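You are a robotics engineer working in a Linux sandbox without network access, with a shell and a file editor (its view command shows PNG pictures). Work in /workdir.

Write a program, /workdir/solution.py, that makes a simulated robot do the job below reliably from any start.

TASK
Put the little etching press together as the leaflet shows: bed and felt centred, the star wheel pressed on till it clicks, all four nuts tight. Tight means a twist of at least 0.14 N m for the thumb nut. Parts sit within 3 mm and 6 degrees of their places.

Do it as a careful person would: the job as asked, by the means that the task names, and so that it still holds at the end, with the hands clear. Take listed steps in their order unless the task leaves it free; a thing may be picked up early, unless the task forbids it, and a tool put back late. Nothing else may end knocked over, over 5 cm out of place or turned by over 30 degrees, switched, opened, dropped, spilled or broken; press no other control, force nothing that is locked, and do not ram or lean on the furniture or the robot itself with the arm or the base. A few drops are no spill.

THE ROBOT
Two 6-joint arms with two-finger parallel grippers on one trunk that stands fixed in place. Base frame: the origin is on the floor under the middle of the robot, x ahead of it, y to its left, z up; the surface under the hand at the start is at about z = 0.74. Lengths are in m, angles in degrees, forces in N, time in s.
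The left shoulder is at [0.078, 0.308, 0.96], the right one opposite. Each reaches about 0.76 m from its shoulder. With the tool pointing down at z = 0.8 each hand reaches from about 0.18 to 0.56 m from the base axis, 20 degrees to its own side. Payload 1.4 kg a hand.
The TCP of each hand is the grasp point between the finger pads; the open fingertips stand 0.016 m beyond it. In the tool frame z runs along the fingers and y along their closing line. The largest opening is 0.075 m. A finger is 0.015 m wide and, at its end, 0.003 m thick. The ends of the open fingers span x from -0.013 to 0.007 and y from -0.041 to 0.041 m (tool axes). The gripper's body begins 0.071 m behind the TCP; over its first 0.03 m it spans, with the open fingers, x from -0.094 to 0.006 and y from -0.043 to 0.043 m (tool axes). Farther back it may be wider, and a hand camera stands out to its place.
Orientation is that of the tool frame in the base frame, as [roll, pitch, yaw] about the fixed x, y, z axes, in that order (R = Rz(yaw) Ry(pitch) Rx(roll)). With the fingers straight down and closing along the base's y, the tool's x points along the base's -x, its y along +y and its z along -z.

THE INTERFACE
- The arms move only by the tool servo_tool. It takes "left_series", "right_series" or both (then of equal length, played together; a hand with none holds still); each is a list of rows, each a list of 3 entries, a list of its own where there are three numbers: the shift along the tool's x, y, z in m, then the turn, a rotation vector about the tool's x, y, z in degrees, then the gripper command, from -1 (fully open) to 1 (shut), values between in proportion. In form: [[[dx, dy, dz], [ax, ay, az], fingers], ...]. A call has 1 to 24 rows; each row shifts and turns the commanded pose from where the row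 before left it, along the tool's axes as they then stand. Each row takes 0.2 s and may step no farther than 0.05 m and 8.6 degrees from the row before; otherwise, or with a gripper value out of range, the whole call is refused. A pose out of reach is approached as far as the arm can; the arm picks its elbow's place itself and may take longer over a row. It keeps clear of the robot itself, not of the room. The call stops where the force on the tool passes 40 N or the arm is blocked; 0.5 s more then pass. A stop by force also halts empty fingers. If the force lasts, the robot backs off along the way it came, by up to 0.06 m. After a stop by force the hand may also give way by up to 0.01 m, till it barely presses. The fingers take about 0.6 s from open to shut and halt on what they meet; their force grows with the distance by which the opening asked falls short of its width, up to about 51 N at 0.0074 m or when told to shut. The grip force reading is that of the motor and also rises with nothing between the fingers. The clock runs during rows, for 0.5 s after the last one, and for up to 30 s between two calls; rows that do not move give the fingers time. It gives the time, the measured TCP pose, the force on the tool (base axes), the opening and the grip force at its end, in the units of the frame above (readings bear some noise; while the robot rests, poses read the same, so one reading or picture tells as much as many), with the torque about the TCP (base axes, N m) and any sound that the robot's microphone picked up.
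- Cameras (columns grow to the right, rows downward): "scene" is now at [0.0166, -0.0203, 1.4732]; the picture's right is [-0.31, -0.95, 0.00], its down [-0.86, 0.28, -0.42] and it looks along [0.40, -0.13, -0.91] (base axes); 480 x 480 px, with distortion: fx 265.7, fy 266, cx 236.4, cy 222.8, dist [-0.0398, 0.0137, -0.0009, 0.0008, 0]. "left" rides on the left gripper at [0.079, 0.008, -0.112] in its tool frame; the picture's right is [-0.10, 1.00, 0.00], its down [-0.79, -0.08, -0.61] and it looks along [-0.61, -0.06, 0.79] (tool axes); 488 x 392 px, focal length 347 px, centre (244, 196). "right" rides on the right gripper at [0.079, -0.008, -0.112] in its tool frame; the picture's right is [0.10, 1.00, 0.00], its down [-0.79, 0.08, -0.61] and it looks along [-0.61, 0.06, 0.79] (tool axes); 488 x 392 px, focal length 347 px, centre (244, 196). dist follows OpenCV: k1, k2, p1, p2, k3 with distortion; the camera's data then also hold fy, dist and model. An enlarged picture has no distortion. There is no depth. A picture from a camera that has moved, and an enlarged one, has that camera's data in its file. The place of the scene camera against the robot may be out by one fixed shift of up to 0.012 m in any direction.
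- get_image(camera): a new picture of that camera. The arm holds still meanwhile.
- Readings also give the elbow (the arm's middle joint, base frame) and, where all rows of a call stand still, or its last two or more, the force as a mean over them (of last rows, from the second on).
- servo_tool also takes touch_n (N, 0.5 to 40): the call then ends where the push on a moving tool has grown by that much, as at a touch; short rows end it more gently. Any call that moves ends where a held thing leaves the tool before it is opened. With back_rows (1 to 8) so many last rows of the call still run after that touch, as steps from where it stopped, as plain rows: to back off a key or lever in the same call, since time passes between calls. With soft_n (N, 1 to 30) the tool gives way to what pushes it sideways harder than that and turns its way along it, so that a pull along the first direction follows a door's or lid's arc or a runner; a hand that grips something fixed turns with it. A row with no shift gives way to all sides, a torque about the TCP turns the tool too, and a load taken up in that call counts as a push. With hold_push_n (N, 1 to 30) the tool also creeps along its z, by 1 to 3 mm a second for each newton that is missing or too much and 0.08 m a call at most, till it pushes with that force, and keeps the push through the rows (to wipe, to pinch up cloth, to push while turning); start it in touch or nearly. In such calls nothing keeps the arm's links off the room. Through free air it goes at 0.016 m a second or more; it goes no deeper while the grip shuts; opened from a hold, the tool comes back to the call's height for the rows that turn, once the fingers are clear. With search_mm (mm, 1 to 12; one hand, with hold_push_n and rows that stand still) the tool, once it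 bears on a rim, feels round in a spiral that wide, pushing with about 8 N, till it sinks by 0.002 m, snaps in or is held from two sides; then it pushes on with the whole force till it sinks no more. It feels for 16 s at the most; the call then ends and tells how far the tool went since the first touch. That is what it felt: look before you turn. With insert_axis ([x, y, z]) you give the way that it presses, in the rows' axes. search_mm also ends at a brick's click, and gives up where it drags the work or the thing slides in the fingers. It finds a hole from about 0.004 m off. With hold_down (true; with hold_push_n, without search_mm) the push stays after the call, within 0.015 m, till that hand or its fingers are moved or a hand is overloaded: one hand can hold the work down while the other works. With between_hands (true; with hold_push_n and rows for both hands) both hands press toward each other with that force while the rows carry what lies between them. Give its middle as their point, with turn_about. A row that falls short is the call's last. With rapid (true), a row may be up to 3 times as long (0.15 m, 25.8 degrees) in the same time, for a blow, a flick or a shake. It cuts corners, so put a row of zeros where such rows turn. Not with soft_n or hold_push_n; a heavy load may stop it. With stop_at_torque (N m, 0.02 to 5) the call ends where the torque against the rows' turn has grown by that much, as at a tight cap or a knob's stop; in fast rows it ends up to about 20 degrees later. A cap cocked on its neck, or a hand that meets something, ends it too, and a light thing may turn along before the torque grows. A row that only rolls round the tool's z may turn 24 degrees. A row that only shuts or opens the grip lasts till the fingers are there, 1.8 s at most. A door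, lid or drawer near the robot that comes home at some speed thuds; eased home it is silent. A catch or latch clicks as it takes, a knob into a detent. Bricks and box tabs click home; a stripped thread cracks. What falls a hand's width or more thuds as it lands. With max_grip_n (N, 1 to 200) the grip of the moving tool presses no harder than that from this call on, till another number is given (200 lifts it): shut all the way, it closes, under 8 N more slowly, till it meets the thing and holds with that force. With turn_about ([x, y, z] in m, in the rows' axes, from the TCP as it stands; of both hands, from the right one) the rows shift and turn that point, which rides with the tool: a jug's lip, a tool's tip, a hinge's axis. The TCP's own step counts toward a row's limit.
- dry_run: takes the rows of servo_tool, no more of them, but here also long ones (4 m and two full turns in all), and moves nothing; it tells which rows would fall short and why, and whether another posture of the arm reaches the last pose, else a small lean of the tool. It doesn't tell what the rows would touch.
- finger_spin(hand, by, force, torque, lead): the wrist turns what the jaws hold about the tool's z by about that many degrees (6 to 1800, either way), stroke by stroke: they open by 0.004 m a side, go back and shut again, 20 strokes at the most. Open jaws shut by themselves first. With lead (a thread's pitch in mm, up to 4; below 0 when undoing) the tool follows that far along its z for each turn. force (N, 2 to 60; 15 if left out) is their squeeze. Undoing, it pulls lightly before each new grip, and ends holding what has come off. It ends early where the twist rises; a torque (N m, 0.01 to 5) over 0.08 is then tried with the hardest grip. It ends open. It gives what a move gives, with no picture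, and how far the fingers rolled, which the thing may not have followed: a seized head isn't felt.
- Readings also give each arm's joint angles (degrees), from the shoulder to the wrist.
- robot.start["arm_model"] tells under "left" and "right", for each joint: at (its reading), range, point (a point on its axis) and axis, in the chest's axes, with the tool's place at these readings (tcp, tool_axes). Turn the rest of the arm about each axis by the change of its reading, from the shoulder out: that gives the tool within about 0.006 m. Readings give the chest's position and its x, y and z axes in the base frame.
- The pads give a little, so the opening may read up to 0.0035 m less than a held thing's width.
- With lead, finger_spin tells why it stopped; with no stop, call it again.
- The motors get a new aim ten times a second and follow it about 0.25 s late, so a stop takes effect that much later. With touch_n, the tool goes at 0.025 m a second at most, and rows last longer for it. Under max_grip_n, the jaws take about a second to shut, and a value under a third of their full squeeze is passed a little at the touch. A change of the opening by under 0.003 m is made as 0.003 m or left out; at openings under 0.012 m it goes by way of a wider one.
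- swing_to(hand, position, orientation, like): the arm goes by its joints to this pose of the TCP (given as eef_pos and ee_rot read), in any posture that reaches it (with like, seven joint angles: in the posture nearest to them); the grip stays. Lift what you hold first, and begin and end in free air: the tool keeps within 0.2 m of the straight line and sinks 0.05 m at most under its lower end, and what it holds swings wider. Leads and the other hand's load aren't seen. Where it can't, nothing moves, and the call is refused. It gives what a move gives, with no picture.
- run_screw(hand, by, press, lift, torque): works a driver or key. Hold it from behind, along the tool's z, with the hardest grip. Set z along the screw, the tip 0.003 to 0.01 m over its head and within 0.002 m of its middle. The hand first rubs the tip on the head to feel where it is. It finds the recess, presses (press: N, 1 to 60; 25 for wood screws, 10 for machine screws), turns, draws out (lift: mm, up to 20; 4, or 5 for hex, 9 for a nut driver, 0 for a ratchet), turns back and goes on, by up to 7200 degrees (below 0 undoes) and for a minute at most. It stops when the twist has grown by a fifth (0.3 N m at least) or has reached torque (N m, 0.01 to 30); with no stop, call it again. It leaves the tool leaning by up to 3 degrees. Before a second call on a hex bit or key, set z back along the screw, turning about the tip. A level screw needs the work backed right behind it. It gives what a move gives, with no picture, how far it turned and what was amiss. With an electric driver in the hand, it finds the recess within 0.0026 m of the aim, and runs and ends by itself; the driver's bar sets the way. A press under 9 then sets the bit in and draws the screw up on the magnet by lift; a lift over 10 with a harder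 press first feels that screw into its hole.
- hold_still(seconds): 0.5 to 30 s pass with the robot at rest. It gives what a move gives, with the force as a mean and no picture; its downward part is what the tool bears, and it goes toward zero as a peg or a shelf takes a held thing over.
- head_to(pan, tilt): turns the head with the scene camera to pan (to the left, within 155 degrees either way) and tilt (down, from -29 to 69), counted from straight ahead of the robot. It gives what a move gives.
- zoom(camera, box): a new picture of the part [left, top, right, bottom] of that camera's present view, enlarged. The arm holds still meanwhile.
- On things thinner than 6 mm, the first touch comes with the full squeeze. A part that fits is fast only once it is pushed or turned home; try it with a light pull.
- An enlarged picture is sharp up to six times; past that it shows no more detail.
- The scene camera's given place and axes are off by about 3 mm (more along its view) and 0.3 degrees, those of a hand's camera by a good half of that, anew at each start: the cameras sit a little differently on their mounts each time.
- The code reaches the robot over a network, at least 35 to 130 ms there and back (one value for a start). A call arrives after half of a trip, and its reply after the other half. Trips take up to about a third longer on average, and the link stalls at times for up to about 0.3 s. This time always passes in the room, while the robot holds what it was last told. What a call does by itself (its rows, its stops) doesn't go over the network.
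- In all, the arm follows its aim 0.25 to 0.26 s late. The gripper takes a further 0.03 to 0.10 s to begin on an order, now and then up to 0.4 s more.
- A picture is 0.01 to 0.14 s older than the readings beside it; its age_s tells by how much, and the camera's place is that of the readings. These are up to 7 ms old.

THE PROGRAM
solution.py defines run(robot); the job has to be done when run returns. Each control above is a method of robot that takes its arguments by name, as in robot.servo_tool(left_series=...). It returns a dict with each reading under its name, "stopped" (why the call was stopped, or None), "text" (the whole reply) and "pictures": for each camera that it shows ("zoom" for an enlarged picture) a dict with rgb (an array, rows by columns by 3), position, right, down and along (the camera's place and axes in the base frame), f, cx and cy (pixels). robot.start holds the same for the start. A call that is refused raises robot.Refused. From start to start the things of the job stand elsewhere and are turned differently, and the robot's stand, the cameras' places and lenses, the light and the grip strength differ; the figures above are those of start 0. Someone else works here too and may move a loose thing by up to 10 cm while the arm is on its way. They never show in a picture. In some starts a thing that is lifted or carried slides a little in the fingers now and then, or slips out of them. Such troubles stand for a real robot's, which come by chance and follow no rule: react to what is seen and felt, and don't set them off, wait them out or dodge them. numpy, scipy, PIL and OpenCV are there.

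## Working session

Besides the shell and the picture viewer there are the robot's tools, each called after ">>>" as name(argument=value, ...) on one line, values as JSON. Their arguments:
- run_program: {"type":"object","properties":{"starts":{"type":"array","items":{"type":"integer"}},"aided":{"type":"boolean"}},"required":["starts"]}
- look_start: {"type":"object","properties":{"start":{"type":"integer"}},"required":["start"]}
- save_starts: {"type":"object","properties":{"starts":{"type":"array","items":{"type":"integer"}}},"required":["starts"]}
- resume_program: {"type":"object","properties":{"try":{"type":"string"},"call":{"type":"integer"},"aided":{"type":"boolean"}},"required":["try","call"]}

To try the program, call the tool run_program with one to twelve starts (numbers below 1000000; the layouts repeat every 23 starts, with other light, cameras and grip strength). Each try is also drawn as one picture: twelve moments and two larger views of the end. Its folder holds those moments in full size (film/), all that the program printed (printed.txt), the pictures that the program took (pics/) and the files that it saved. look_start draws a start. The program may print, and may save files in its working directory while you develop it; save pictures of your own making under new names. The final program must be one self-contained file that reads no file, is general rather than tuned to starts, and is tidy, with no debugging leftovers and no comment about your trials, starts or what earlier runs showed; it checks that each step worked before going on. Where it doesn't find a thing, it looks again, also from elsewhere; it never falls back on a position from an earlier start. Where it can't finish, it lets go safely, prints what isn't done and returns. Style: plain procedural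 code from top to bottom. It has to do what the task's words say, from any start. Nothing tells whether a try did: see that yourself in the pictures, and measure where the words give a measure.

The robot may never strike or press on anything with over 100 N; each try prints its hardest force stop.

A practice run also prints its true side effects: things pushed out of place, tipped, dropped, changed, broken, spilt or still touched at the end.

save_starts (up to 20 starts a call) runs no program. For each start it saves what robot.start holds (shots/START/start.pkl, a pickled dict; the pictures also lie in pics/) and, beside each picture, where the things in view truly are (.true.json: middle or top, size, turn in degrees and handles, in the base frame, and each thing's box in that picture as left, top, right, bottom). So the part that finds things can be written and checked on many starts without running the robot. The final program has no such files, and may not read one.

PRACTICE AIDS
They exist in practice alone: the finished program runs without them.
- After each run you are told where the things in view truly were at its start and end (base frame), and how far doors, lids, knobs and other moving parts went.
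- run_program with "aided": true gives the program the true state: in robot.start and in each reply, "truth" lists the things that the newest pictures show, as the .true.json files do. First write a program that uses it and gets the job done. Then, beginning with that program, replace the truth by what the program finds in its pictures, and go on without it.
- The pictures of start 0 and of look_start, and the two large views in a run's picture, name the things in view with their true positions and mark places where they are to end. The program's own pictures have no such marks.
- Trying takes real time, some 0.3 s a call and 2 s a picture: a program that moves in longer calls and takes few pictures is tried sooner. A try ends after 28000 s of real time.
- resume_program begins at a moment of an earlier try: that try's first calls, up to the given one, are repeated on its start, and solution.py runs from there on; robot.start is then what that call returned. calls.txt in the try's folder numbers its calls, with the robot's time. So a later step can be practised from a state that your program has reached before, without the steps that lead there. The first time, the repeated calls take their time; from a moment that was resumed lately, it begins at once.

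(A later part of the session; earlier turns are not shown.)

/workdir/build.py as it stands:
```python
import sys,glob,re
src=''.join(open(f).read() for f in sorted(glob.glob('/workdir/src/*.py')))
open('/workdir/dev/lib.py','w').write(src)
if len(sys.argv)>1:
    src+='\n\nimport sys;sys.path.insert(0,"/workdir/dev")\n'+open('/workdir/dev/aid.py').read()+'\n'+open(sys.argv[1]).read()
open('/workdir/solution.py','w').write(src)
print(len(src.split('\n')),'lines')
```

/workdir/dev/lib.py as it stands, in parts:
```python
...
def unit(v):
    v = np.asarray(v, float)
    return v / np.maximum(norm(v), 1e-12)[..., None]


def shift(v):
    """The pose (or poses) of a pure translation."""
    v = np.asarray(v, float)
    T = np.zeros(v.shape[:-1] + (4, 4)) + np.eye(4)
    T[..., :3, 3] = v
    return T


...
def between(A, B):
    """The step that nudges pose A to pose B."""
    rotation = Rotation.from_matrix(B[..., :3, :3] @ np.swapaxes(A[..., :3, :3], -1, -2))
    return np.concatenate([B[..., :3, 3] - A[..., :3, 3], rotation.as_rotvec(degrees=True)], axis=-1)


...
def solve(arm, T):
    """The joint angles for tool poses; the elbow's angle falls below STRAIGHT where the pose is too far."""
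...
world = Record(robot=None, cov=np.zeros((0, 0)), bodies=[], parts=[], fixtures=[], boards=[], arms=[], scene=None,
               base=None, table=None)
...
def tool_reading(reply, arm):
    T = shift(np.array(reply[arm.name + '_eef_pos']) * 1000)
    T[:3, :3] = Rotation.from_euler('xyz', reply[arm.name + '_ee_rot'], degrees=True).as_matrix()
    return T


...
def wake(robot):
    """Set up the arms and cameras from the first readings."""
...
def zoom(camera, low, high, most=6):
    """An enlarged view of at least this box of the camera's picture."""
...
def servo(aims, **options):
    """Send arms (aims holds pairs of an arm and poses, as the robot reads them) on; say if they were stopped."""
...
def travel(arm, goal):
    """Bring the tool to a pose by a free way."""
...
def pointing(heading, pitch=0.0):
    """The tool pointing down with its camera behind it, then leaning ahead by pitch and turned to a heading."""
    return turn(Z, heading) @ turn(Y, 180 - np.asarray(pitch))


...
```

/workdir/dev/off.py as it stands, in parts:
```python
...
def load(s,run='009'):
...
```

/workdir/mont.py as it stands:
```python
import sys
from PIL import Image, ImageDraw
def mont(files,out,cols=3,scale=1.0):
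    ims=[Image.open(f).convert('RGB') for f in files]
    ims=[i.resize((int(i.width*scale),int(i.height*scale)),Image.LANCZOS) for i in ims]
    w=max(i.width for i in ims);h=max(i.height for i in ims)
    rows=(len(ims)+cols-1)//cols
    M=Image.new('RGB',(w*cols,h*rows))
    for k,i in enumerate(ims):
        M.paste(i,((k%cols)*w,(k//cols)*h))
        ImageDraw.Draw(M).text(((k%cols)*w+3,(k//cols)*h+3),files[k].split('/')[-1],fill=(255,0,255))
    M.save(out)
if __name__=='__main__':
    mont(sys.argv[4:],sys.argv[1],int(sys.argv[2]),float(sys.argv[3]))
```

```bash
cd /workdir && ls runs/025_start0 | head -80; grep -vE "^\S+ \S+    (see)" runs/025_start0/printed.txt | cut -c1-200 | tail -90; ls runs/01[123]*/fine.pkl; cat dev/x_fine.py
```

```text
calls.txt
ck_0054.pkl
ck_0087.pkl
film
film.png
pics
printed.txt
solution.py
v_0036_right_nut.jpg
v_0038_right_nut.jpg
v_0045_right_nut.jpg
v_0049_right_nut.jpg
v_0054_right_nut.jpg
v_0058_left_base.jpg
v_0060_left_base.jpg
v_0066_right_base.jpg
v_0068_right_base.jpg
v_0086_right_base.jpg
v_0087_scene_base.jpg
v_0092_right_cheek.jpg
v_0094_right_cheek.jpg
v_0100_right_cheek.jpg
v_0103_right_cheek.jpg
v_0108_right_cheek.jpg
v_0109_scene_cheek.jpg
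v_0112_right_cheek.jpg
v_0113_scene_cheek.jpg
v_0114_right_cheek.jpg
v_0115_scene_cheek.jpg
v_0117_right_cheek.jpg
v_0123_right_cheek.jpg
v_0124_scene_cheek.jpg
v_0129_right_cheek.jpg
v_0130_scene_cheek.jpg
v_0135_right_cheek.jpg
v_0136_scene_cheek.jpg
v_0140_right_cheek.jpg
v_0146_right_cheek.jpg
v_0147_scene_cheek.jpg
v_0150_right_cheek.jpg
v_0151_scene_cheek.jpg
v_0156_right_cheek.jpg
v_0157_scene_cheek.jpg
v_0163_right_cheek.jpg
v_0169_right_cheek.jpg
v_0170_scene_cheek.jpg
v_0175_right_cheek.jpg
v_0176_scene_cheek.jpg
v_0181_right_cheek.jpg
v_0182_scene_cheek.jpg
v_0187_right_cheek.jpg
v_0190_right_cheek.jpg
v_0194_right_cheek.jpg
v_0198_right_cheek.jpg
v_0204_right_cheek.jpg
v_0205_scene_cheek.jpg
v_0210_right_cheek.jpg
v_0211_scene_cheek.jpg
v_0216_right_cheek.jpg
v_0217_scene_cheek.jpg
v_0223_right_cheek.jpg
[138 t263] line_up miss [   0.     1.  -143.1    0.2   -0.1    0.2] 
[139 t264]   STOP servo_tool stopped in row 3 (right hand): touch
[139 t264]    slide right miss [   1.8    0.2 -142.3    0.1   -0.6    0.1] F [-3.  -0.8 -3.8]
[140 t264] lower False drop 0.0 miss [   0.5    0.3 -140.2    0.4   -0.2   -0.4] 
[141 t265]    slide right miss [ 0.3  1.3  3.2  0.8 -0.2 -0.2] F [ 0.1  0.2 -4.4]
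[142 t266]    slide right miss [ 1.4  2.2  0.7  0.8 -0.3  0. ] F [ 1.  -0.3 -3.6]
[143 t267]    slide right miss [-0.2  0.9  0.2  0.4  0.1  0. ] F [ 1.6  0.5 -3. ]
[144 t268]    slide right miss [-0.6  0.3  0.2  0.1  0.2  0.1] F [ 2.2  0.9 -1.9]
[145 t269]    slide right miss [-0.6  0.3 -0.   0.   0.2  0.1] F [ 0.7  1.4 -1.7]
[148 t271]    slide right miss [ 0.8 -0.2 -0.5  0.  -0.3  0.5] F [-3.5 -0.2 -3.9]
[149 t272]    slide right miss [-0.3  0.4 -0.4 -0.3 -0.1  0.2] F [-3.5 -0.3 -5.4]
[152 t273]    slide right miss [-0.7 -1.  -1.3 -0.3  0.1  0. ] F [-0.2  0.  -2.7]
[153 t274]    slide right miss [ 1.  -0.1  0.6 -0.1 -0.1 -0.4] F [-2.  -0.5 -4.2]
[154 t275]    slide right miss [ 0.4  0.  -1.3 -0.1  0.1 -0.4] F [-2.2 -0.6 -4.5]
[155 t276]    slide right miss [ 1.3 -0.1 -0.3 -0.1 -0.2 -0.3] F [ 3.   0.4 -1.4]
[158 t278]    slide right miss [ 1.1  0.3  0.7  0.  -0.3 -0.1] F [-0.3 -0.2 -2.6]
[159 t279]    slide right miss [-0.8 -0.3  0.5 -0.   0.2 -0.2] F [ 3.1  0.4 -1.5]
[160 t280]    slide right miss [ 0.  -0.3  1.2  0.1 -0.3  0.5] F [ 2.4 -0.5 -3.4]
[161 t281]    slide right miss [-0.9 -0.  -1.6  0.1  0.   0.5] F [ 2.7  0.1 -2.3]
[161 t281] line_up miss [  -0.9   -0.1 -144.6    0.1    0.     0.5] 
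[162 t282]   STOP servo_tool stopped in row 3 (right hand): touch
[162 t282]    slide right miss [   1.6    0.5 -142.2    0.1   -0.3    0.5] F [-3.8  0.2 -4.8]
[163 t282] lower False drop 0.0 miss [   0.7   -0.4 -140.6    0.     0.1   -0.4] 
[164 t283]    slide right miss [-0.2  1.   1.4  0.7 -0.2 -0.2] F [-3.5 -0.6 -5.2]
[165 t284]    slide right miss [ 1.6  2.6  2.   0.8 -0.4  0.2] F [ 3.4  0.  -0.1]
[166 t285]    slide right miss [ 1.1  1.8  0.8  0.3 -0.3  0.1] F [-2.3  0.2 -6.2]
[167 t286]    slide right miss [-1.3 -0.7 -2.1  0.   0.5 -0.1] F [-0.4 -0.3 -3.8]
[168 t287]    slide right miss [ 0.   0.2  0.6  0.2  0.  -0. ] F [ 2.8 -0.2 -1.2]
[171 t289]    slide right miss [ 0.2  0.8  0.1  0.1 -0.3  0.7] F [ 0.1 -0.2 -2. ]
[172 t290]    slide right miss [-0.2 -0.3  0.8 -0.2 -0.  -0.1] F [-3.4  0.3 -4.3]
[173 t291]    slide right miss [-0.2 -0.6  0.8 -0.2  0.1 -0.1] F [ 0.2  0.4 -3.5]
[174 t292]    slide right miss [-0.3 -0.9  0.4 -0.2  0.1 -0.2] F [-0.7  0.1 -4.9]
[177 t294]    slide right miss [ 0.4 -0.6  0.2 -0.2 -0.2 -0.2] F [ 0.7  0.3 -5.5]
[178 t295]    slide right miss [ 0.2 -0.5 -1.3 -0.2 -0.2 -0.1] F [-1.2  0.2 -5.7]
[179 t296]    slide right miss [ 0.8  0.2 -0.9  0.1 -0.2 -0.1] F [ 4.2  0.2 -1.1]
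[180 t297]    slide right miss [ 1.1  0.7 -0.4  0.1 -0.2 -0. ] F [ 0.7 -0.7 -1.7]
[183 t299]    slide right miss [ 0.7  0.2  0.1  0.  -0.  -0.1] F [ 1.7  0.4 -1.8]
[184 t300]    slide right miss [ 0.7  0.3  0.4  0.  -0.  -0. ] F [ 2.4 -0.5 -1.1]
[185 t301]    slide right miss [ 0.6  0.3  0.   0.  -0.  -0. ] F [-1.6 -0.3 -3.3]
[185 t301] line_up miss [   0.6    0.3 -143.     0.    -0.    -0. ] 
[186 t303]   STOP servo_tool stopped in row 6 (right hand): touch
[186 t303]    slide right miss [   0.8   -0.5 -125.5   -0.1   -0.2    0.1] F [-3.3 -0.2 -3.1]
[188 t304]    slide right miss [-0.1 -0.2 -0.5 -0.1  0.1 -0.3] F [-3.3  0.7 -5.4]
[189 t305]   STOP servo_tool stopped in row 3 (right hand): touch
[189 t305]    slide right miss [   0.5   -0.4 -126.6   -0.1   -0.1   -0.3] F [-4.2  0.1 -4.3]
[191 t306]    slide right miss [ 0.2 -0.   1.2 -0.   0.  -0.3] F [-1.7  2.  -5.9]
[192 t307]    slide right miss [ 0.4 -0.1  0.6  0.   0.1 -0.2] F [ 1.2  0.7 -4.2]
[193 t308]   STOP servo_tool stopped in row 3 (right hand): touch
[193 t308]    slide right miss [   1.2   -0.5 -125.8   -0.1    0.3   -0.1] F [-3.1  1.1 -4.9]
[195 t309]    slide right miss [-0.8  0.  -1.1  0.1  0.3 -0.1] F [-3.1 -0.2 -5.2]
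[196 t310]    slide right miss [-1.1 -0.1 -0.4  0.2 -0.  -0.1] F [-3.5 -0.3 -3.6]
[197 t312]   STOP servo_tool stopped in row 3 (right hand): touch
[197 t312]    slide right miss [  -0.4   -0.1 -125.7    0.1   -0.4    0.1] F [-2.3 -0.8 -4. ]
[199 t313]    slide right miss [-0.  -0.2  0.3 -0.1 -0.3 -0.1] F [-3.4  0.7 -5.3]
[199 t313] lower False drop 0.0 miss [   0.6   -0.3 -124.9   -0.1   -0.3   -0.1] 
[200 t314]    slide right miss [ 0.9  3.9  3.4  1.4 -0.3  0.4] F [ 0.1  0.2 -5.1]
[201 t315]    slide right miss [ 1.   3.8  0.9  1.4 -0.2  0.4] F [ 2.5  1.2 -0.9]
[202 t316]    slide right miss [-0.   0.5  0.8  0.2  0.   0.2] F [ 2.9  1.6 -2.3]
[203 t317]    slide right miss [ 0.3 -0.4  0.2 -0.2 -0.   0.1] F [-0.9 -0.1 -4.5]
[206 t319]    slide right miss [-0.3 -0.9 -2.8 -0.6  0.   0.1] F [-4.  -0.7 -5.6]
[207 t320]    slide right miss [ 2.1 -1.3  0.1 -0.4 -0.5 -0.2] F [ 2.1 -0.1 -2.8]
[208 t321]    slide right miss [ 1.1 -0.7 -0.  -0.3 -0.3 -0.2] F [ 3.4  0.7 -1.3]
[209 t322]    slide right miss [ 0.2 -0.2  0.2 -0.1 -0.1 -0.1] F [-0.9 -0.3 -5.3]
[212 t324]    slide right miss [-1.4 -0.2  0.2  0.4  0.5 -0.3] F [-1.6 -1.1 -5. ]
[213 t325]    slide right miss [-1.9  0.1 -0.3  0.3  0.6 -0.2] F [ 2.1 -0.1 -2.1]
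[214 t326]    slide right miss [ 0.6  2.3  1.8  0.4 -0.   0. ] F [ 0.   0.1 -3.6]
[215 t326]    slide right miss [ 1.1  1.2  0.7  0.2 -0.2  0.2] F [-2.4  0.2 -4.7]
[218 t328]    slide right miss [ 0.8  0.5 -0.  -0.1 -0.1  0.2] F [-3.8 -0.6 -5.9]
[219 t329]    slide right miss [-0.3 -0.1 -0.6 -0.1  0.   0.1] F [-3.3 -1.2 -4.3]
[220 t330]    slide right miss [-0.7 -1.  -0.6 -0.1  0.   0. ] F [-4.  -1.2 -5.2]
[221 t331]    slide right miss [-0.6 -0.8 -0.6 -0.1 -0.   0. ] F [ 1.5  1.1 -0.9]
[221 t331] line_up miss [  -0.6   -1.1 -143.6   -0.1   -0.     0. ] 
[222 t332]   STOP servo_tool stopped in row 3 (right hand): touch
[222 t332]    slide right miss [   1.5   -0.2 -141.9   -0.    -0.5    0.1] F [-3.5 -0.4 -5. ]
[223 t332] lower False drop 0.0 miss [   2.1    1.1 -139.5    0.8   -0.4   -0.1] 
[224 t334]    slide right miss [ 0.8  1.9  2.1  1.1 -0.5  0.2] F [-2.3  0.1 -5.2]
Traceback (most recent call last):
  File "solution.py", line 2378, in run
    advance(kind);save(kind)
    ~~~~~~~^^^^^^
  File "solution.py", line 2275, in advance
    insert(*fetched)
    ~~~~~~^^^^^^^^^^
  File "solution.py", line 2234, in insert
    raise Trouble(f'the {arm.load.kind} does not go in')
<run_path>.Trouble: the cheek does not go in
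runs/012_start3/fine.pkl
runs/012_start7/fine.pkl
runs/013_start3/fine.pkl
def run(robot):
    wake(robot);world.table=np.zeros((1,3))
    out=[]
    for arm,p in zip(world.arms,((400,150,950,-25,25),(380,-250,930,10,0))):
        travel(arm,shift(p[:3])@pointing(*p[3:]))
    u=[solve(a,a.aim) for a in world.arms]
    def go(j,d,rows=1):
        for v in u: v[j]+=d
        servo([(a,[forward(a,v)]*rows) for a,v in zip(world.arms,u)])
        out.append([[solve(a,a.aim),a.read.copy()] for a in world.arms])
    for k in range(8): go(0,0.01*(-1)**k,4)
    for j,d in ((0,.08),(1,.12),(2,.12),(3,.25),(4,.25)):
        for s in [1]*7+[-1]*12+[1]*7: go(j,s*d)
    pickle.dump(np.array(out),open('fine.pkl','wb'))
```

View /workdir/start0/pics/000_scene.png

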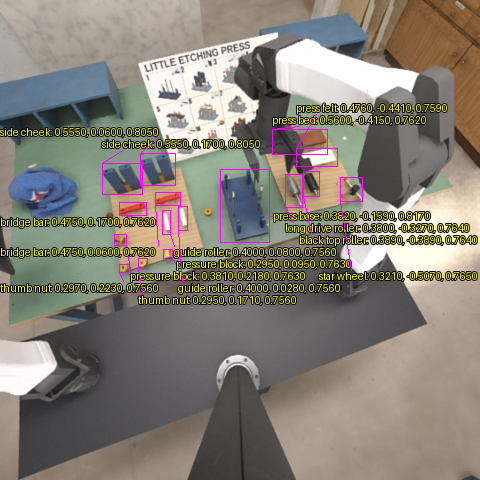

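```bash
cd /workdir && cat > /tmp/f.py <<'E'
import pickle,numpy as np
np.set_printoptions(precision=3,suppress=True,linewidth=200)
for r in ('013_start3',):
    d=pickle.load(open(f'/workdir/runs/{r}/fine.pkl','rb'))
    print(d.shape)
    a=1
    print('still');print((d[:8,a,1]-d[:8,a,0]))
    for k,j in enumerate(range(5)):
        s=d[8+26*k:8+26*(k+1),a]
        print('joint',j);print(np.c_[s[:,0,j]-s[0,0,j],s[:,1,j]-s[0,0,j],s[:,1]-s[:,0]])
E
python3 /tmp/f.py
```

```text
(138, 2, 2, 6)
still
[[-0.001 -0.02   0.226  0.009  0.142  0.266]
 [-0.127 -0.04   0.189 -0.036  0.141  0.13 ]
 [-0.124 -0.018  0.136 -0.004  0.141  0.143]
 [-0.116  0.001  0.087  0.026  0.141  0.141]
 [-0.126  0.001  0.087  0.026  0.141  0.141]
 [-0.119 -0.075  0.152 -0.063  0.14   0.138]
 [-0.132 -0.057  0.103 -0.033  0.14   0.135]
 [ 0.018 -0.1    0.163 -0.05   0.14   0.075]]
joint 0
[[ 0.    -0.047 -0.047 -0.096  0.158 -0.048  0.14   0.09 ]
 [ 0.08  -0.047 -0.127 -0.096  0.158 -0.048  0.14   0.09 ]
 [ 0.16   0.04  -0.12  -0.106 -0.001 -0.079  0.137  0.178]
 [ 0.24   0.382  0.142  0.05  -0.286  0.049  0.237  0.12 ]
 [ 0.32   0.446  0.126  0.042 -0.276  0.046  0.237  0.184]
 [ 0.4    0.449  0.049  0.023 -0.227  0.016  0.237  0.186]
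 [ 0.48   0.449 -0.031  0.023 -0.227  0.016  0.237  0.186]
 [ 0.4    0.418  0.018  0.016 -0.217  0.013  0.237  0.155]
 [ 0.32   0.387  0.067  0.009 -0.207  0.01   0.237  0.125]
 [ 0.24   0.357  0.117  0.005 -0.178 -0.015  0.237  0.094]
 [ 0.16   0.357  0.197  0.005 -0.178 -0.015  0.237  0.094]
 [ 0.08   0.198  0.118  0.003  0.13  -0.021  0.241  0.135]
 [ 0.     0.2    0.2   -0.019  0.16  -0.029  0.241  0.137]
 [-0.08   0.118  0.198  0.001  0.087  0.024  0.241  0.055]
 [-0.16  -0.073  0.087 -0.134  0.303 -0.155  0.14   0.064]
 [-0.24  -0.203  0.037 -0.093  0.378 -0.172  0.141  0.034]
 [-0.32  -0.272  0.048 -0.133  0.549 -0.302  0.141  0.065]
 [-0.4   -0.158  0.242 -0.085  0.436 -0.239  0.241  0.079]
 [-0.48  -0.278  0.202 -0.104  0.486 -0.27   0.241  0.059]
 [-0.4   -0.278  0.122 -0.104  0.486 -0.27   0.241  0.059]
 [-0.32  -0.263  0.057 -0.107  0.444 -0.225  0.241  0.074]
 [-0.24  -0.107  0.133 -0.207  0.633 -0.414  0.24   0.13 ]
 [-0.16  -0.135  0.025 -0.108  0.45  -0.33   0.24   0.102]
 [-0.08  -0.165 -0.085 -0.065  0.148 -0.271  0.237  0.072]
 [ 0.     0.059  0.059 -0.126  0.147 -0.309  0.236  0.096]
 [ 0.08   0.221  0.141 -0.096  0.106 -0.298  0.235  0.058]]
joint 1
[[ 0.    -0.22   0.083 -0.22   0.157 -0.345  0.236  0.1  ]
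 [ 0.12  -0.22   0.083 -0.34   0.157 -0.345  0.236  0.1  ]
 [ 0.24  -0.032  0.003 -0.272  0.241 -0.216  0.141  0.021]
 [ 0.36   0.025  0.029 -0.335  0.207 -0.239  0.141  0.046]
 [ 0.48   0.242  0.053 -0.238 -0.026 -0.222  0.141  0.071]
 [ 0.6    0.149  0.043 -0.451  0.369 -0.325  0.144  0.06 ]
 [ 0.72   0.484  0.166 -0.236  0.076 -0.168  0.247  0.083]
 [ 0.6    0.545 -0.031 -0.055 -0.006 -0.246  0.146  0.086]
 [ 0.48   0.517 -0.011  0.037 -0.169 -0.154  0.144  0.106]
 [ 0.36   0.539 -0.013  0.179 -0.2   -0.146  0.144  0.104]
 [ 0.24   0.481  0.133  0.241 -0.16  -0.229  0.242  0.15 ]
 [ 0.12   0.503  0.13   0.383 -0.19  -0.22   0.242  0.147]
 [ 0.     0.169  0.078  0.169 -0.057 -0.22   0.24   0.095]
 [-0.12   0.045  0.064  0.165  0.075 -0.328  0.238  0.081]
 [-0.24   0.024  0.066  0.264  0.105 -0.337  0.238  0.084]
 [-0.36   0.016  0.173  0.376  0.07  -0.294  0.238  0.09 ]
 [-0.48  -0.258 -0.015  0.222  0.008 -0.257  0.134  0.102]
 [-0.6   -0.378 -0.047  0.222  0.02  -0.249  0.133  0.07 ]
 [-0.72  -0.375 -0.044  0.345 -0.115 -0.216  0.131  0.073]
 [-0.6   -0.375 -0.029  0.225 -0.138 -0.193  0.131  0.088]
 [-0.48  -0.378 -0.044  0.102 -0.134 -0.195  0.131  0.073]
 [-0.36  -0.439 -0.068 -0.079  0.042 -0.31   0.131  0.05 ]
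 [-0.24  -0.421 -0.12  -0.181  0.166 -0.251  0.134  0.097]
 [-0.12  -0.443 -0.118 -0.323  0.197 -0.26   0.134  0.099]
 [ 0.    -0.221  0.083 -0.221 -0.158 -0.129  0.234  0.1  ]
 [ 0.12   0.151  0.082  0.031 -0.457 -0.002  0.237  0.1  ]]
joint 2
[[ 0.    -0.229  0.171 -0.108 -0.229 -0.112  0.238  0.088]
 [ 0.12   0.272  0.149 -0.152  0.152 -0.168  0.244  0.066]
 [ 0.24   0.344  0.136 -0.17   0.104 -0.222  0.244  0.053]
 [ 0.36   0.554  0.105 -0.213  0.194 -0.19   0.247  0.123]
 [ 0.48   0.377 -0.113 -0.056 -0.103 -0.068  0.148  0.104]
 [ 0.6    0.903 -0.078 -0.194  0.303 -0.156  0.154  0.039]
 [ 0.72   0.551  0.079 -0.035 -0.169 -0.163  0.151 -0.004]
 [ 0.6    0.424  0.072  0.023 -0.176 -0.094  0.151 -0.011]
 [ 0.48   0.496  0.098 -0.058  0.016 -0.186  0.249  0.015]
 [ 0.36   0.211  0.102  0.063 -0.149 -0.022  0.248  0.119]
 [ 0.24   0.125  0.114  0.016 -0.115 -0.089  0.245  0.131]
 [ 0.12   0.137 -0.118 -0.056  0.017 -0.128  0.144  0.099]
 [ 0.    -0.123 -0.097  0.035 -0.123 -0.06   0.143  0.02 ]
 [-0.12  -0.083  0.185 -0.006  0.037 -0.158  0.142  0.002]
 [-0.24  -0.27   0.132  0.062 -0.03  -0.039  0.141  0.049]
 [-0.36  -0.512  0.207  0.017 -0.152 -0.053  0.237  0.124]
 [-0.48  -0.567 -0.046  0.011 -0.087 -0.09   0.135  0.071]
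 [-0.6   -0.567 -0.046  0.011  0.033 -0.09   0.135  0.071]
 [-0.72  -0.804 -0.102  0.119 -0.084 -0.062  0.134  0.016]
 [-0.6   -0.709  0.019  0.022 -0.109 -0.16   0.132  0.036]
 [-0.48  -0.51   0.053  0.048 -0.03  -0.085  0.137  0.07 ]
 [-0.36  -0.003  0.07  -0.159  0.357 -0.185  0.14   0.087]
 [-0.24   0.203 -0.04  -0.178  0.443 -0.272  0.142 -0.023]
 [-0.12   0.078  0.011 -0.088  0.198 -0.238  0.241  0.028]
 [ 0.     0.055  0.026 -0.088  0.055 -0.215  0.241  0.043]
 [ 0.12   0.592  0.118 -0.174  0.472 -0.266  0.247  0.136]]
joint 3
[[ 0.    -0.446  0.111 -0.144  0.473 -0.446  0.248  0.128]
 [ 0.25  -0.37   0.098 -0.183  0.435 -0.62   0.248  0.115]
 [ 0.5    0.    -0.083 -0.183  0.266 -0.5    0.152  0.034]
 [ 0.75  -0.015 -0.075 -0.195  0.593 -0.765  0.157  0.042]
 [ 1.     0.485  0.055 -0.062  0.06  -0.515  0.157  0.072]
 [ 1.25   0.605  0.042 -0.136  0.114 -0.645  0.159  0.059]
 [ 1.5    0.909  0.131 -0.088  0.062 -0.591  0.164  0.048]
 [ 1.25   0.881  0.168 -0.128  0.03  -0.369  0.261  0.085]
 [ 1.     0.956  0.168  0.032 -0.307 -0.044  0.26   0.086]
 [ 0.75   0.936  0.171  0.155 -0.409  0.186  0.26   0.089]
 [ 0.5    0.754  0.084 -0.046  0.075  0.254  0.164  0.002]
 [ 0.25   0.618  0.156 -0.044  0.008  0.368  0.159  0.073]
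 [ 0.     0.64   0.115  0.27  -0.627  0.64   0.155  0.032]
 [-0.25   0.295  0.129  0.129 -0.441  0.545  0.15   0.046]
 [-0.5   -0.094  0.103  0.193 -0.315  0.406  0.148  0.02 ]
 [-0.75  -0.169  0.105  0.21  -0.358  0.581  0.146  0.022]
 [-1.    -0.889  0.082 -0.119  0.391  0.111  0.142 -0.001]
 [-1.25  -1.15   0.071 -0.071  0.404  0.1    0.138 -0.011]
 [-1.5   -1.108  0.152 -0.032  0.022  0.392  0.234  0.069]
 [-1.25  -1.164  0.135 -0.118  0.165  0.086  0.234  0.152]
 [-1.    -1.129  0.137 -0.147  0.159 -0.129  0.234  0.154]
 [-0.75  -1.1    0.146 -0.129  0.111 -0.35   0.234  0.064]
 [-0.5   -1.061 -0.083 -0.128  0.173 -0.561  0.135  0.034]
 [-0.25  -0.817 -0.187 -0.102  0.103 -0.567  0.138  0.03 ]
 [ 0.    -0.686  0.011 -0.188  0.257 -0.686  0.141  0.028]
 [ 0.25  -0.47   0.151 -0.167  0.219 -0.72   0.244  0.068]]
joint 4
[[ 0.    -0.003  0.083 -0.171  0.239 -0.536 -0.003  0.1  ]
 [ 0.25  -0.004 -0.032 -0.11  -0.186 -0.272 -0.254  0.085]
 [ 0.5    0.095  0.092 -0.145 -0.16  -0.264 -0.405  0.109]
 [ 0.75   0.095 -0.015 -0.144 -0.162 -0.264 -0.655  0.102]
 [ 1.     0.497  0.125 -0.004 -0.175 -0.298 -0.503  0.042]
 [ 1.25   0.597  0.076  0.029 -0.174 -0.332 -0.653  0.093]
 [ 1.5    0.997  0.181 -0.054 -0.143 -0.285 -0.503  0.098]
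 [ 1.25   0.999  0.031  0.027 -0.123 -0.287 -0.251  0.048]
 [ 1.     0.999  0.105  0.042 -0.121 -0.305 -0.001  0.022]
 [ 0.75   0.901  0.011 -0.068  0.211 -0.425  0.151  0.028]
 [ 0.5    0.901  0.011 -0.068  0.211 -0.425  0.401  0.028]
 [ 0.25   0.898  0.109  0.057 -0.166 -0.271  0.648  0.126]
 [-0.     0.398 -0.01  -0.011 -0.008 -0.354  0.398  0.108]
 [-0.25   0.298 -0.006 -0.022  0.005 -0.355  0.548  0.111]
 [-0.5    0.    -0.063 -0.052  0.133 -0.35   0.5    0.055]
 [-0.75  -0.2    0.034 -0.059  0.119 -0.326  0.55   0.051]
 [-1.    -0.598 -0.108  0.018  0.211 -0.288  0.402  0.109]
 [-1.25  -0.697 -0.01  -0.015  0.28  -0.323  0.553  0.108]
 [-1.5   -0.702  0.088  0.005 -0.149 -0.214  0.798  0.105]
 [-1.25  -0.702  0.011  0.013 -0.16  -0.211  0.548  0.128]
 [-1.    -0.702  0.011  0.013 -0.16  -0.211  0.298  0.128]
 [-0.75  -0.703 -0.049 -0.114  0.022 -0.365  0.047  0.068]
 [-0.5   -0.703 -0.046 -0.136  0.052 -0.374 -0.203  0.071]
 [-0.25  -0.502  0.083  0.006 -0.129 -0.239 -0.252  0.1  ]
 [-0.    -0.502 -0.027  0.026 -0.179 -0.208 -0.502  0.091]
 [ 0.25  -0.502 -0.099 -0.008 -0.242 -0.211 -0.752  0.019]]
```

```bash
cd /workdir && python3 mont.py /tmp/m.png 3 0.9 runs/025_start0/v_0187_right_cheek.jpg runs/025_start0/v_0182_scene_cheek.jpg runs/025_start0/v_0198_right_cheek.jpg runs/025_start0/v_0140_right_cheek.jpg runs/025_start0/v_0136_scene_cheek.jpg runs/025_start0/v_0094_right_cheek.jpg
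```

```text
(no output)
```

View /tmp/m.png

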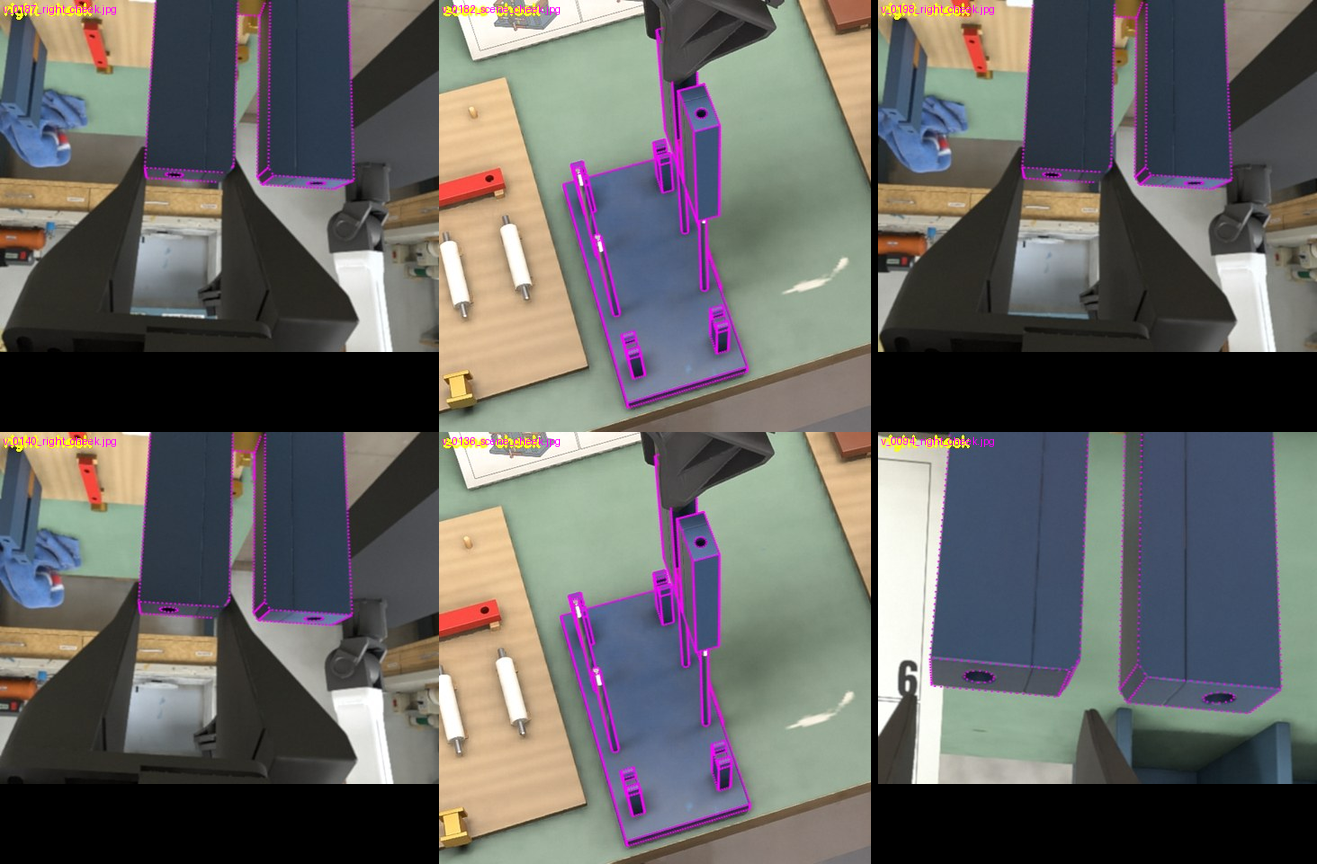

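```bash
cd /workdir && sed -n '136,141p;184,188p' runs/025_start0/calls.txt | cut -c1-250; cat > dev/x_s1.py <<'E'
def run(robot):
    def show(r,t=''):
        print(t,r['time'],r['right_eef_pos'],r['right_ee_rot'],r.get('right_mean force',r['right_force']),r['right_joint angles'],r['stopped'])
        keys=('right joints allow','left joints allow','time:','left_','right_','chest','head pan','stopped')
        print('    ',[l for l in r['text'].split('\n') if l.strip() and not l.startswith(keys)])
    r=robot.start;show(r)
    def down(r): return Rotation.from_euler('xyz',r['right_ee_rot'],degrees=True).as_matrix().T@-Z
    still=[[[0,0,0],[0,0,0],1]]*3
    for k in range(4):
        r=robot.servo_tool(right_series=still,hold_push_n=10,search_mm=3,insert_axis=down(r).tolist());show(r,'search')
        robot.zoom(camera='scene',box=[200,130,330,260])
E
python3 build.py dev/x_s1.py
```

```text
136 260.2 s zoom
137 261.8 s servo_tool
138 262.8 s servo_tool
139 263.9 s servo_tool
140 264.0 s zoom
141 265.1 s servo_tool
184 299.8 s servo_tool
185 300.8 s servo_tool
186 302.6 s servo_tool
187 302.7 s zoom
188 303.8 s servo_tool
2382 lines
```

>>> resume_program(try="025_start0", call=139)

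```text
start 0: the program ran to its end; ended at 303 s after 8 calls; force stops 0; side effects: ep base is still touched; picture: runs/026_start0/film.png
truly, at the start (base frame, m): press base middle [0.382, -0.159, 0.817], turned -4.0 degrees; side cheek middle [0.555, 0.17, 0.805], turned -90.0 degrees; pressure block middle [0.381, 0.218, 0.763], turned 144.0 degrees; bridge bar middle [0.475, 0.17, 0.762], turned -90.0 degrees; guide roller middle [0.4, 0.08, 0.756], turned -90.0 degrees; side cheek middle [0.555, 0.06, 0.805], turned -90.0 degrees; pressure block middle [0.295, 0.095, 0.763], turned -94.0 degrees; bridge bar middle [0.475, 0.06, 0.762], turned -90.0 degrees; guide roller middle [0.4, 0.028, 0.756], turned -90.0 degrees; long drive roller middle [0.38, -0.327, 0.764], turned -93.0 degrees; black top roller middle [0.389, -0.389, 0.764], turned -93.0 degrees; press bed middle [0.56, -0.415, 0.762], turned -93.0 degrees; press felt middle [0.476, -0.441, 0.759], turned -93.0 degrees; star wheel middle [0.321, -0.507, 0.765], turned 99.0 degrees; thumb nut middle [0.297, 0.223, 0.756], turned 25.0 degrees; thumb nut middle [0.295, 0.171, 0.756], turned -135.0 degrees
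truly, at the end (base frame, m): press base middle [0.351, -0.076, 0.817], turned -1.0 degrees; side cheek middle [0.555, 0.17, 0.805], turned -90.0 degrees; pressure block middle [0.381, 0.218, 0.763], turned 144.0 degrees; bridge bar middle [0.475, 0.17, 0.762], turned -90.0 degrees; guide roller middle [0.4, 0.08, 0.756], turned -90.0 degrees; side cheek middle [0.555, 0.06, 0.805], turned -90.0 degrees; pressure block middle [0.295, 0.095, 0.763], turned -94.0 degrees; bridge bar middle [0.475, 0.06, 0.762], turned -90.0 degrees; guide roller middle [0.4, 0.028, 0.756], turned -90.0 degrees; long drive roller middle [0.38, -0.327, 0.764], turned -93.0 degrees; black top roller middle [0.389, -0.389, 0.764], turned -93.0 degrees; press bed middle [0.56, -0.415, 0.762], turned -93.0 degrees; thumb nut middle [0.297, 0.223, 0.756], turned 25.0 degrees; thumb nut middle [0.295, 0.171, 0.756], turned -135.0 degrees; thumb nut middle [0.477, 0.244, 0.749], turned -13.0 degrees; press frame board middle [0.44, 0.115, 0.75], turned -90.0 degrees
 269.1 [0.3685, -0.1012, 0.8889] [178.9, 44.3, -90.5] [1.0, -0.6, -2.1] [20.1, 13.3, 0.0, 115.8, 33.2, 48.6, -63.1] stopped in row 11 (right hand): the force on the tool changed by as much as was asked; the commanded pose now lies on the row's line, as far along as the tool got
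     []
search 276.7 [0.3617, -0.0994, 0.8337] [-175.0, 47.3, -85.9] [-2.2, -1.45, 5.25] [20.1, 16.4, 0.0, 128.7, 11.9, 47.2, -62.6] stopped in row 3 (right hand): it sank and bears again, or is held from two sides; the commanded pose is now the measured one
     ['the right tool went since the first touch: [0.0015, 0.001, -0.0365]']
search 285.4 [0.3594, -0.1055, 0.7756] [-165.2, 58.2, -80.1] [-1.51, -3.04, 6.38] [15.2, 28.8, 0.0, 141.6, -23.4, 37.3, -59.8] stopped in row 3 (right hand): it sank and bears again, or is held from two sides; the commanded pose is now the measured one
     ['the right tool went since the first touch: [-0.0003, -0.0056, -0.0588]']
search 291.5 [0.3638, -0.1042, 0.7737] [-154.9, 59.5, -71.9] [2.11, -1.01, 9.19] [14.9, 31.2, 0.0, 145.1, -35.9, 36.6, -58.3] None
     ['the right tool went since the first touch: [0.0075, -0.0019, -0.0004]']
search 303.4 [0.3614, -0.1144, 0.774] [-160.7, 59.9, -78.7] [-0.16, -0.53, 10.44] [13.2, 29.9, 0.0, 145.1, -32.0, 36.4, -57.7] None
     ['the right tool went since the first touch: [-0.0063, -0.007, 0.0002]']
```

View /workdir/runs/026_start0/film.png

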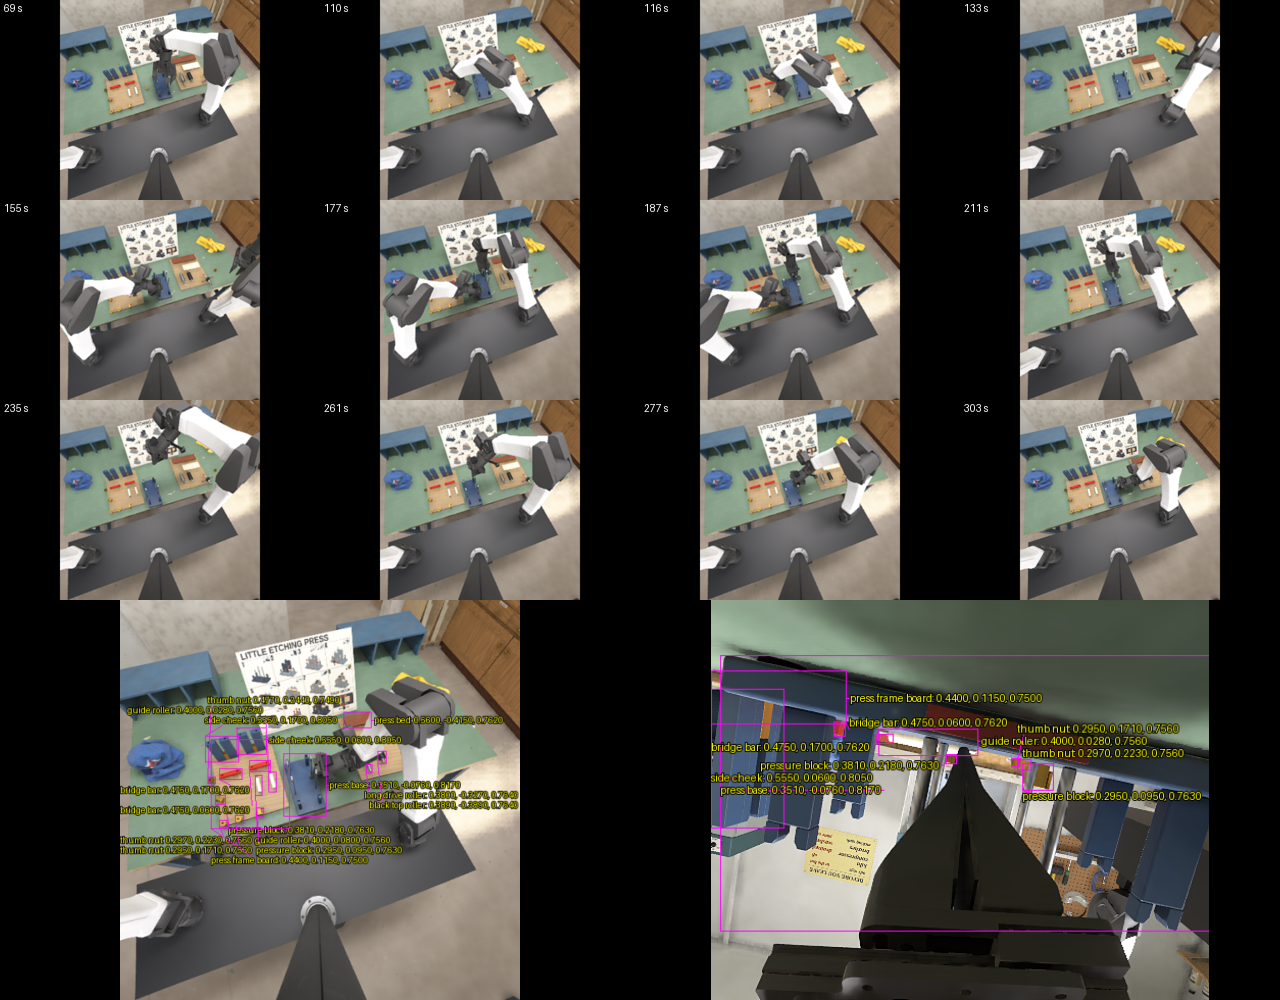

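```bash
cd /workdir && ls runs/026_start0/pics | tail; sed -n '100,150p' runs/026_start0/calls.txt | cut -c1-100 | awk 'NR%4==0'; cat runs/026_start0/calls.txt | head -3
```

```text
168_zoom.json
168_zoom.png
170_zoom.json
170_zoom.png
173_zoom.json
173_zoom.png
175_zoom.json
175_zoom.png
103 233.4 s zoom
107 237.5 s servo_tool
111 240.3 s servo_tool
115 242.1 s zoom
119 250.7 s servo_tool
123 253.8 s zoom
127 257.4 s servo_tool
131 260.5 s servo_tool
135 263.5 s zoom
139 269.1 s servo_tool
143 285.6 s zoom
147 303.5 s zoom
1 2.1 s servo_tool
2 6.4 s servo_tool
3 6.5 s zoom
```

```bash
cd /workdir && cat > dev/x_s2.py <<'E'
def run(robot):
    wake(robot);world.table=np.zeros((1,3));arm=world.arms[1]
    travel(arm,shift([380,-120,900])@pointing(28,15))
    def go(t,ds,**k):
        A=arm.aim;ps=[]
        for d in ds: A=shift(d)@A;ps.append(A)
        servo([(arm,ps)],**k);r=world.reply
        print(t,between(arm.aim,tool_reading(r,arm)).round(2),np.array(r['right_joint angles'])[[0,1,3,4,5,6]],solve(arm,arm.aim).round(2),r['right_force'])
    O=0*Z
    for i in range(5): go('still',[O])
    for i in range(12): go('z.5',[-.5*Z])
    for i in range(12): go('y.5',[.5*Y])
    for i in range(8): go('z5x.4',[-.4*Z]*5+[O]*3)
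    for i in range(8): go('updown',[5*Z]*2+[-2*Z]*5+[O])
    for i in range(8): go('updownslow',[5*Z]*2+[-2*Z]*4+[-.5*Z]*4+[O])
    for i in range(6): go('dither',[s*a*unit([1,1,1]) for a in (6,4,2.5,1.2) for s in (1,-1,-1,1)]+[O])
E
python3 build.py dev/x_s2.py
```

```text
2387 lines
```

>>> run_program(starts=[0])

```text
start 0: the program ran to its end; ended at 106 s after 60 calls; force stops 0; side effects: none; picture: runs/027_start0/film.png
truly, at the start (base frame, m): press base middle [0.382, -0.159, 0.817], turned -4.0 degrees; side cheek middle [0.555, 0.17, 0.805], turned -90.0 degrees; pressure block middle [0.381, 0.218, 0.763], turned 144.0 degrees; bridge bar middle [0.475, 0.17, 0.762], turned -90.0 degrees; guide roller middle [0.4, 0.08, 0.756], turned -90.0 degrees; side cheek middle [0.555, 0.06, 0.805], turned -90.0 degrees; pressure block middle [0.295, 0.095, 0.763], turned -94.0 degrees; bridge bar middle [0.475, 0.06, 0.762], turned -90.0 degrees; guide roller middle [0.4, 0.028, 0.756], turned -90.0 degrees; long drive roller middle [0.38, -0.327, 0.764], turned -93.0 degrees; black top roller middle [0.389, -0.389, 0.764], turned -93.0 degrees; press bed middle [0.56, -0.415, 0.762], turned -93.0 degrees; press felt middle [0.476, -0.441, 0.759], turned -93.0 degrees; star wheel middle [0.321, -0.507, 0.765], turned 99.0 degrees; thumb nut middle [0.297, 0.223, 0.756], turned 25.0 degrees; thumb nut middle [0.295, 0.171, 0.756], turned -135.0 degrees
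truly, at the end (base frame, m): press base middle [0.382, -0.159, 0.817], turned -4.0 degrees; side cheek middle [0.555, 0.17, 0.805], turned -90.0 degrees; pressure block middle [0.381, 0.218, 0.763], turned 144.0 degrees; bridge bar middle [0.475, 0.17, 0.762], turned -90.0 degrees; guide roller middle [0.4, 0.08, 0.756], turned -90.0 degrees; side cheek middle [0.555, 0.06, 0.805], turned -90.0 degrees; pressure block middle [0.295, 0.095, 0.763], turned -94.0 degrees; bridge bar middle [0.475, 0.06, 0.762], turned -90.0 degrees; guide roller middle [0.4, 0.028, 0.756], turned -90.0 degrees; long drive roller middle [0.38, -0.327, 0.764], turned -93.0 degrees; black top roller middle [0.389, -0.389, 0.764], turned -93.0 degrees; press bed middle [0.56, -0.415, 0.762], turned -93.0 degrees; press felt middle [0.476, -0.441, 0.759], turned -93.0 degrees; thumb nut middle [0.297, 0.223, 0.756], turned 25.0 degrees; thumb nut middle [0.295, 0.171, 0.756], turned -135.0 degrees; thumb nut middle [0.477, 0.244, 0.749], turned -13.0 degrees
1.8  90.2   1.7] [ 30.35  20.77 102.88  41.51   0.49   2.19] [-0.4, 0.3, 1.1]
updown [0.79 0.28 1.63 0.2  0.05 0.37] [ 30.2  20.8 102.5  41.9  90.2   1.7] [ 30.35  20.77 102.88  41.51   0.49   2.19] [-0.4, 0.0, 1.8]
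updown [0.99 0.28 0.63 0.15 0.14 0.47] [ 30.2  20.9 102.5  41.7  90.2   1.7] [ 30.35  20.77 102.88  41.51   0.49   2.19] [0.6, -0.2, 1.2]
updown [0.49 0.78 1.43 0.15 0.14 0.47] [ 30.3  20.8 102.4  41.9  90.2   1.7] [ 30.35  20.77 102.88  41.51   0.49   2.19] [-0.3, -1.1, 0.1]
updownslow [0.99 0.38 0.33 0.15 0.14 0.47] [ 30.3  20.9 102.5  41.7  90.2   1.7] [ 30.35  20.77 102.88  41.51   0.49   2.19] [0.3, -0.4, 0.8]
updownslow [ 1.39 -0.02  1.03  0.02  0.18  0.34] [ 30.2  21.  102.3  42.   90.2   1.7] [ 30.35  20.77 102.88  41.51   0.49   2.19] [-3.5, -2.1, 0.3]
updownslow [1.29 0.08 0.73 0.02 0.18 0.34] [ 30.2  21.  102.4  41.9  90.2   1.7] [ 30.35  20.77 102.88  41.51   0.49   2.19] [0.3, 1.3, 1.3]
updownslow [1.49 0.18 1.23 0.07 0.09 0.34] [ 30.2  21.  102.3  41.9  90.2   1.7] [ 30.35  20.77 102.88  41.51   0.49   2.19] [-2.2, 0.8, 1.4]
updownslow [1.09 0.78 1.23 0.07 0.09 0.44] [ 30.3  21.  102.3  41.9  90.2   1.7] [ 30.35  20.77 102.88  41.51   0.49   2.19] [-0.6, -0.1, 1.1]
updownslow [0.99 0.48 1.93 0.07 0.09 0.44] [ 30.3  20.9 102.2  42.1  90.2   1.7] [ 30.35  20.77 102.88  41.51   0.49   2.19] [-0.1, 0.0, 1.0]
updownslow [1.39 0.48 1.53 0.07 0.09 0.44] [ 30.3  21.  102.2  41.9  90.2   1.7] [ 30.35  20.77 102.88  41.51   0.49   2.19] [-0.7, -0.2, 1.8]
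updownslow [1.29 0.78 2.03 0.07 0.09 0.44] [ 30.3  21.  102.1  42.1  90.2   1.7] [ 30.35  20.77 102.88  41.51   0.49   2.19] [-0.6, -0.2, 1.3]
dither [ 2.29  0.98 -0.97  0.07  0.09  0.34] [ 30.2  21.3 102.3  41.5  90.2   1.7] [ 30.35  20.77 102.88  41.51   0.49   2.19] [0.2, -0.7, -1.8]
dither [ 2.89  1.38 -0.07  0.11  0.    0.44] [ 30.3  21.3 102.1  41.7  90.2   1.7] [ 30.35  20.77 102.88  41.51   0.49   2.19] [-1.6, -0.5, -0.6]
dither [ 2.89  0.78 -1.37  0.07  0.09  0.34] [ 30.2  21.5 102.1  41.6  90.2   1.7] [ 30.35  20.77 102.88  41.51   0.49   2.19] [-1.1, 0.6, -1.2]
dither [3.09 1.28 0.23 0.11 0.   0.34] [ 30.2  21.3 102.1  41.7  90.2   1.7] [ 30.35  20.77 102.88  41.51   0.49   2.19] [-2.4, -0.9, -0.6]
dither [2.79 1.18 0.33 0.11 0.   0.34] [ 30.3  21.2 102.1  41.7  90.3   1.7] [ 30.35  20.77 102.88  41.51   0.49   2.19] [-1.6, -0.5, -0.2]
dither [ 2.29  0.38 -0.87  0.02  0.18  0.34] [ 30.2  21.3 102.2  41.7  90.3   1.7] [ 30.35  20.77 102.88  41.51   0.49   2.19] [-1.3, -0.5, -1.5]
```

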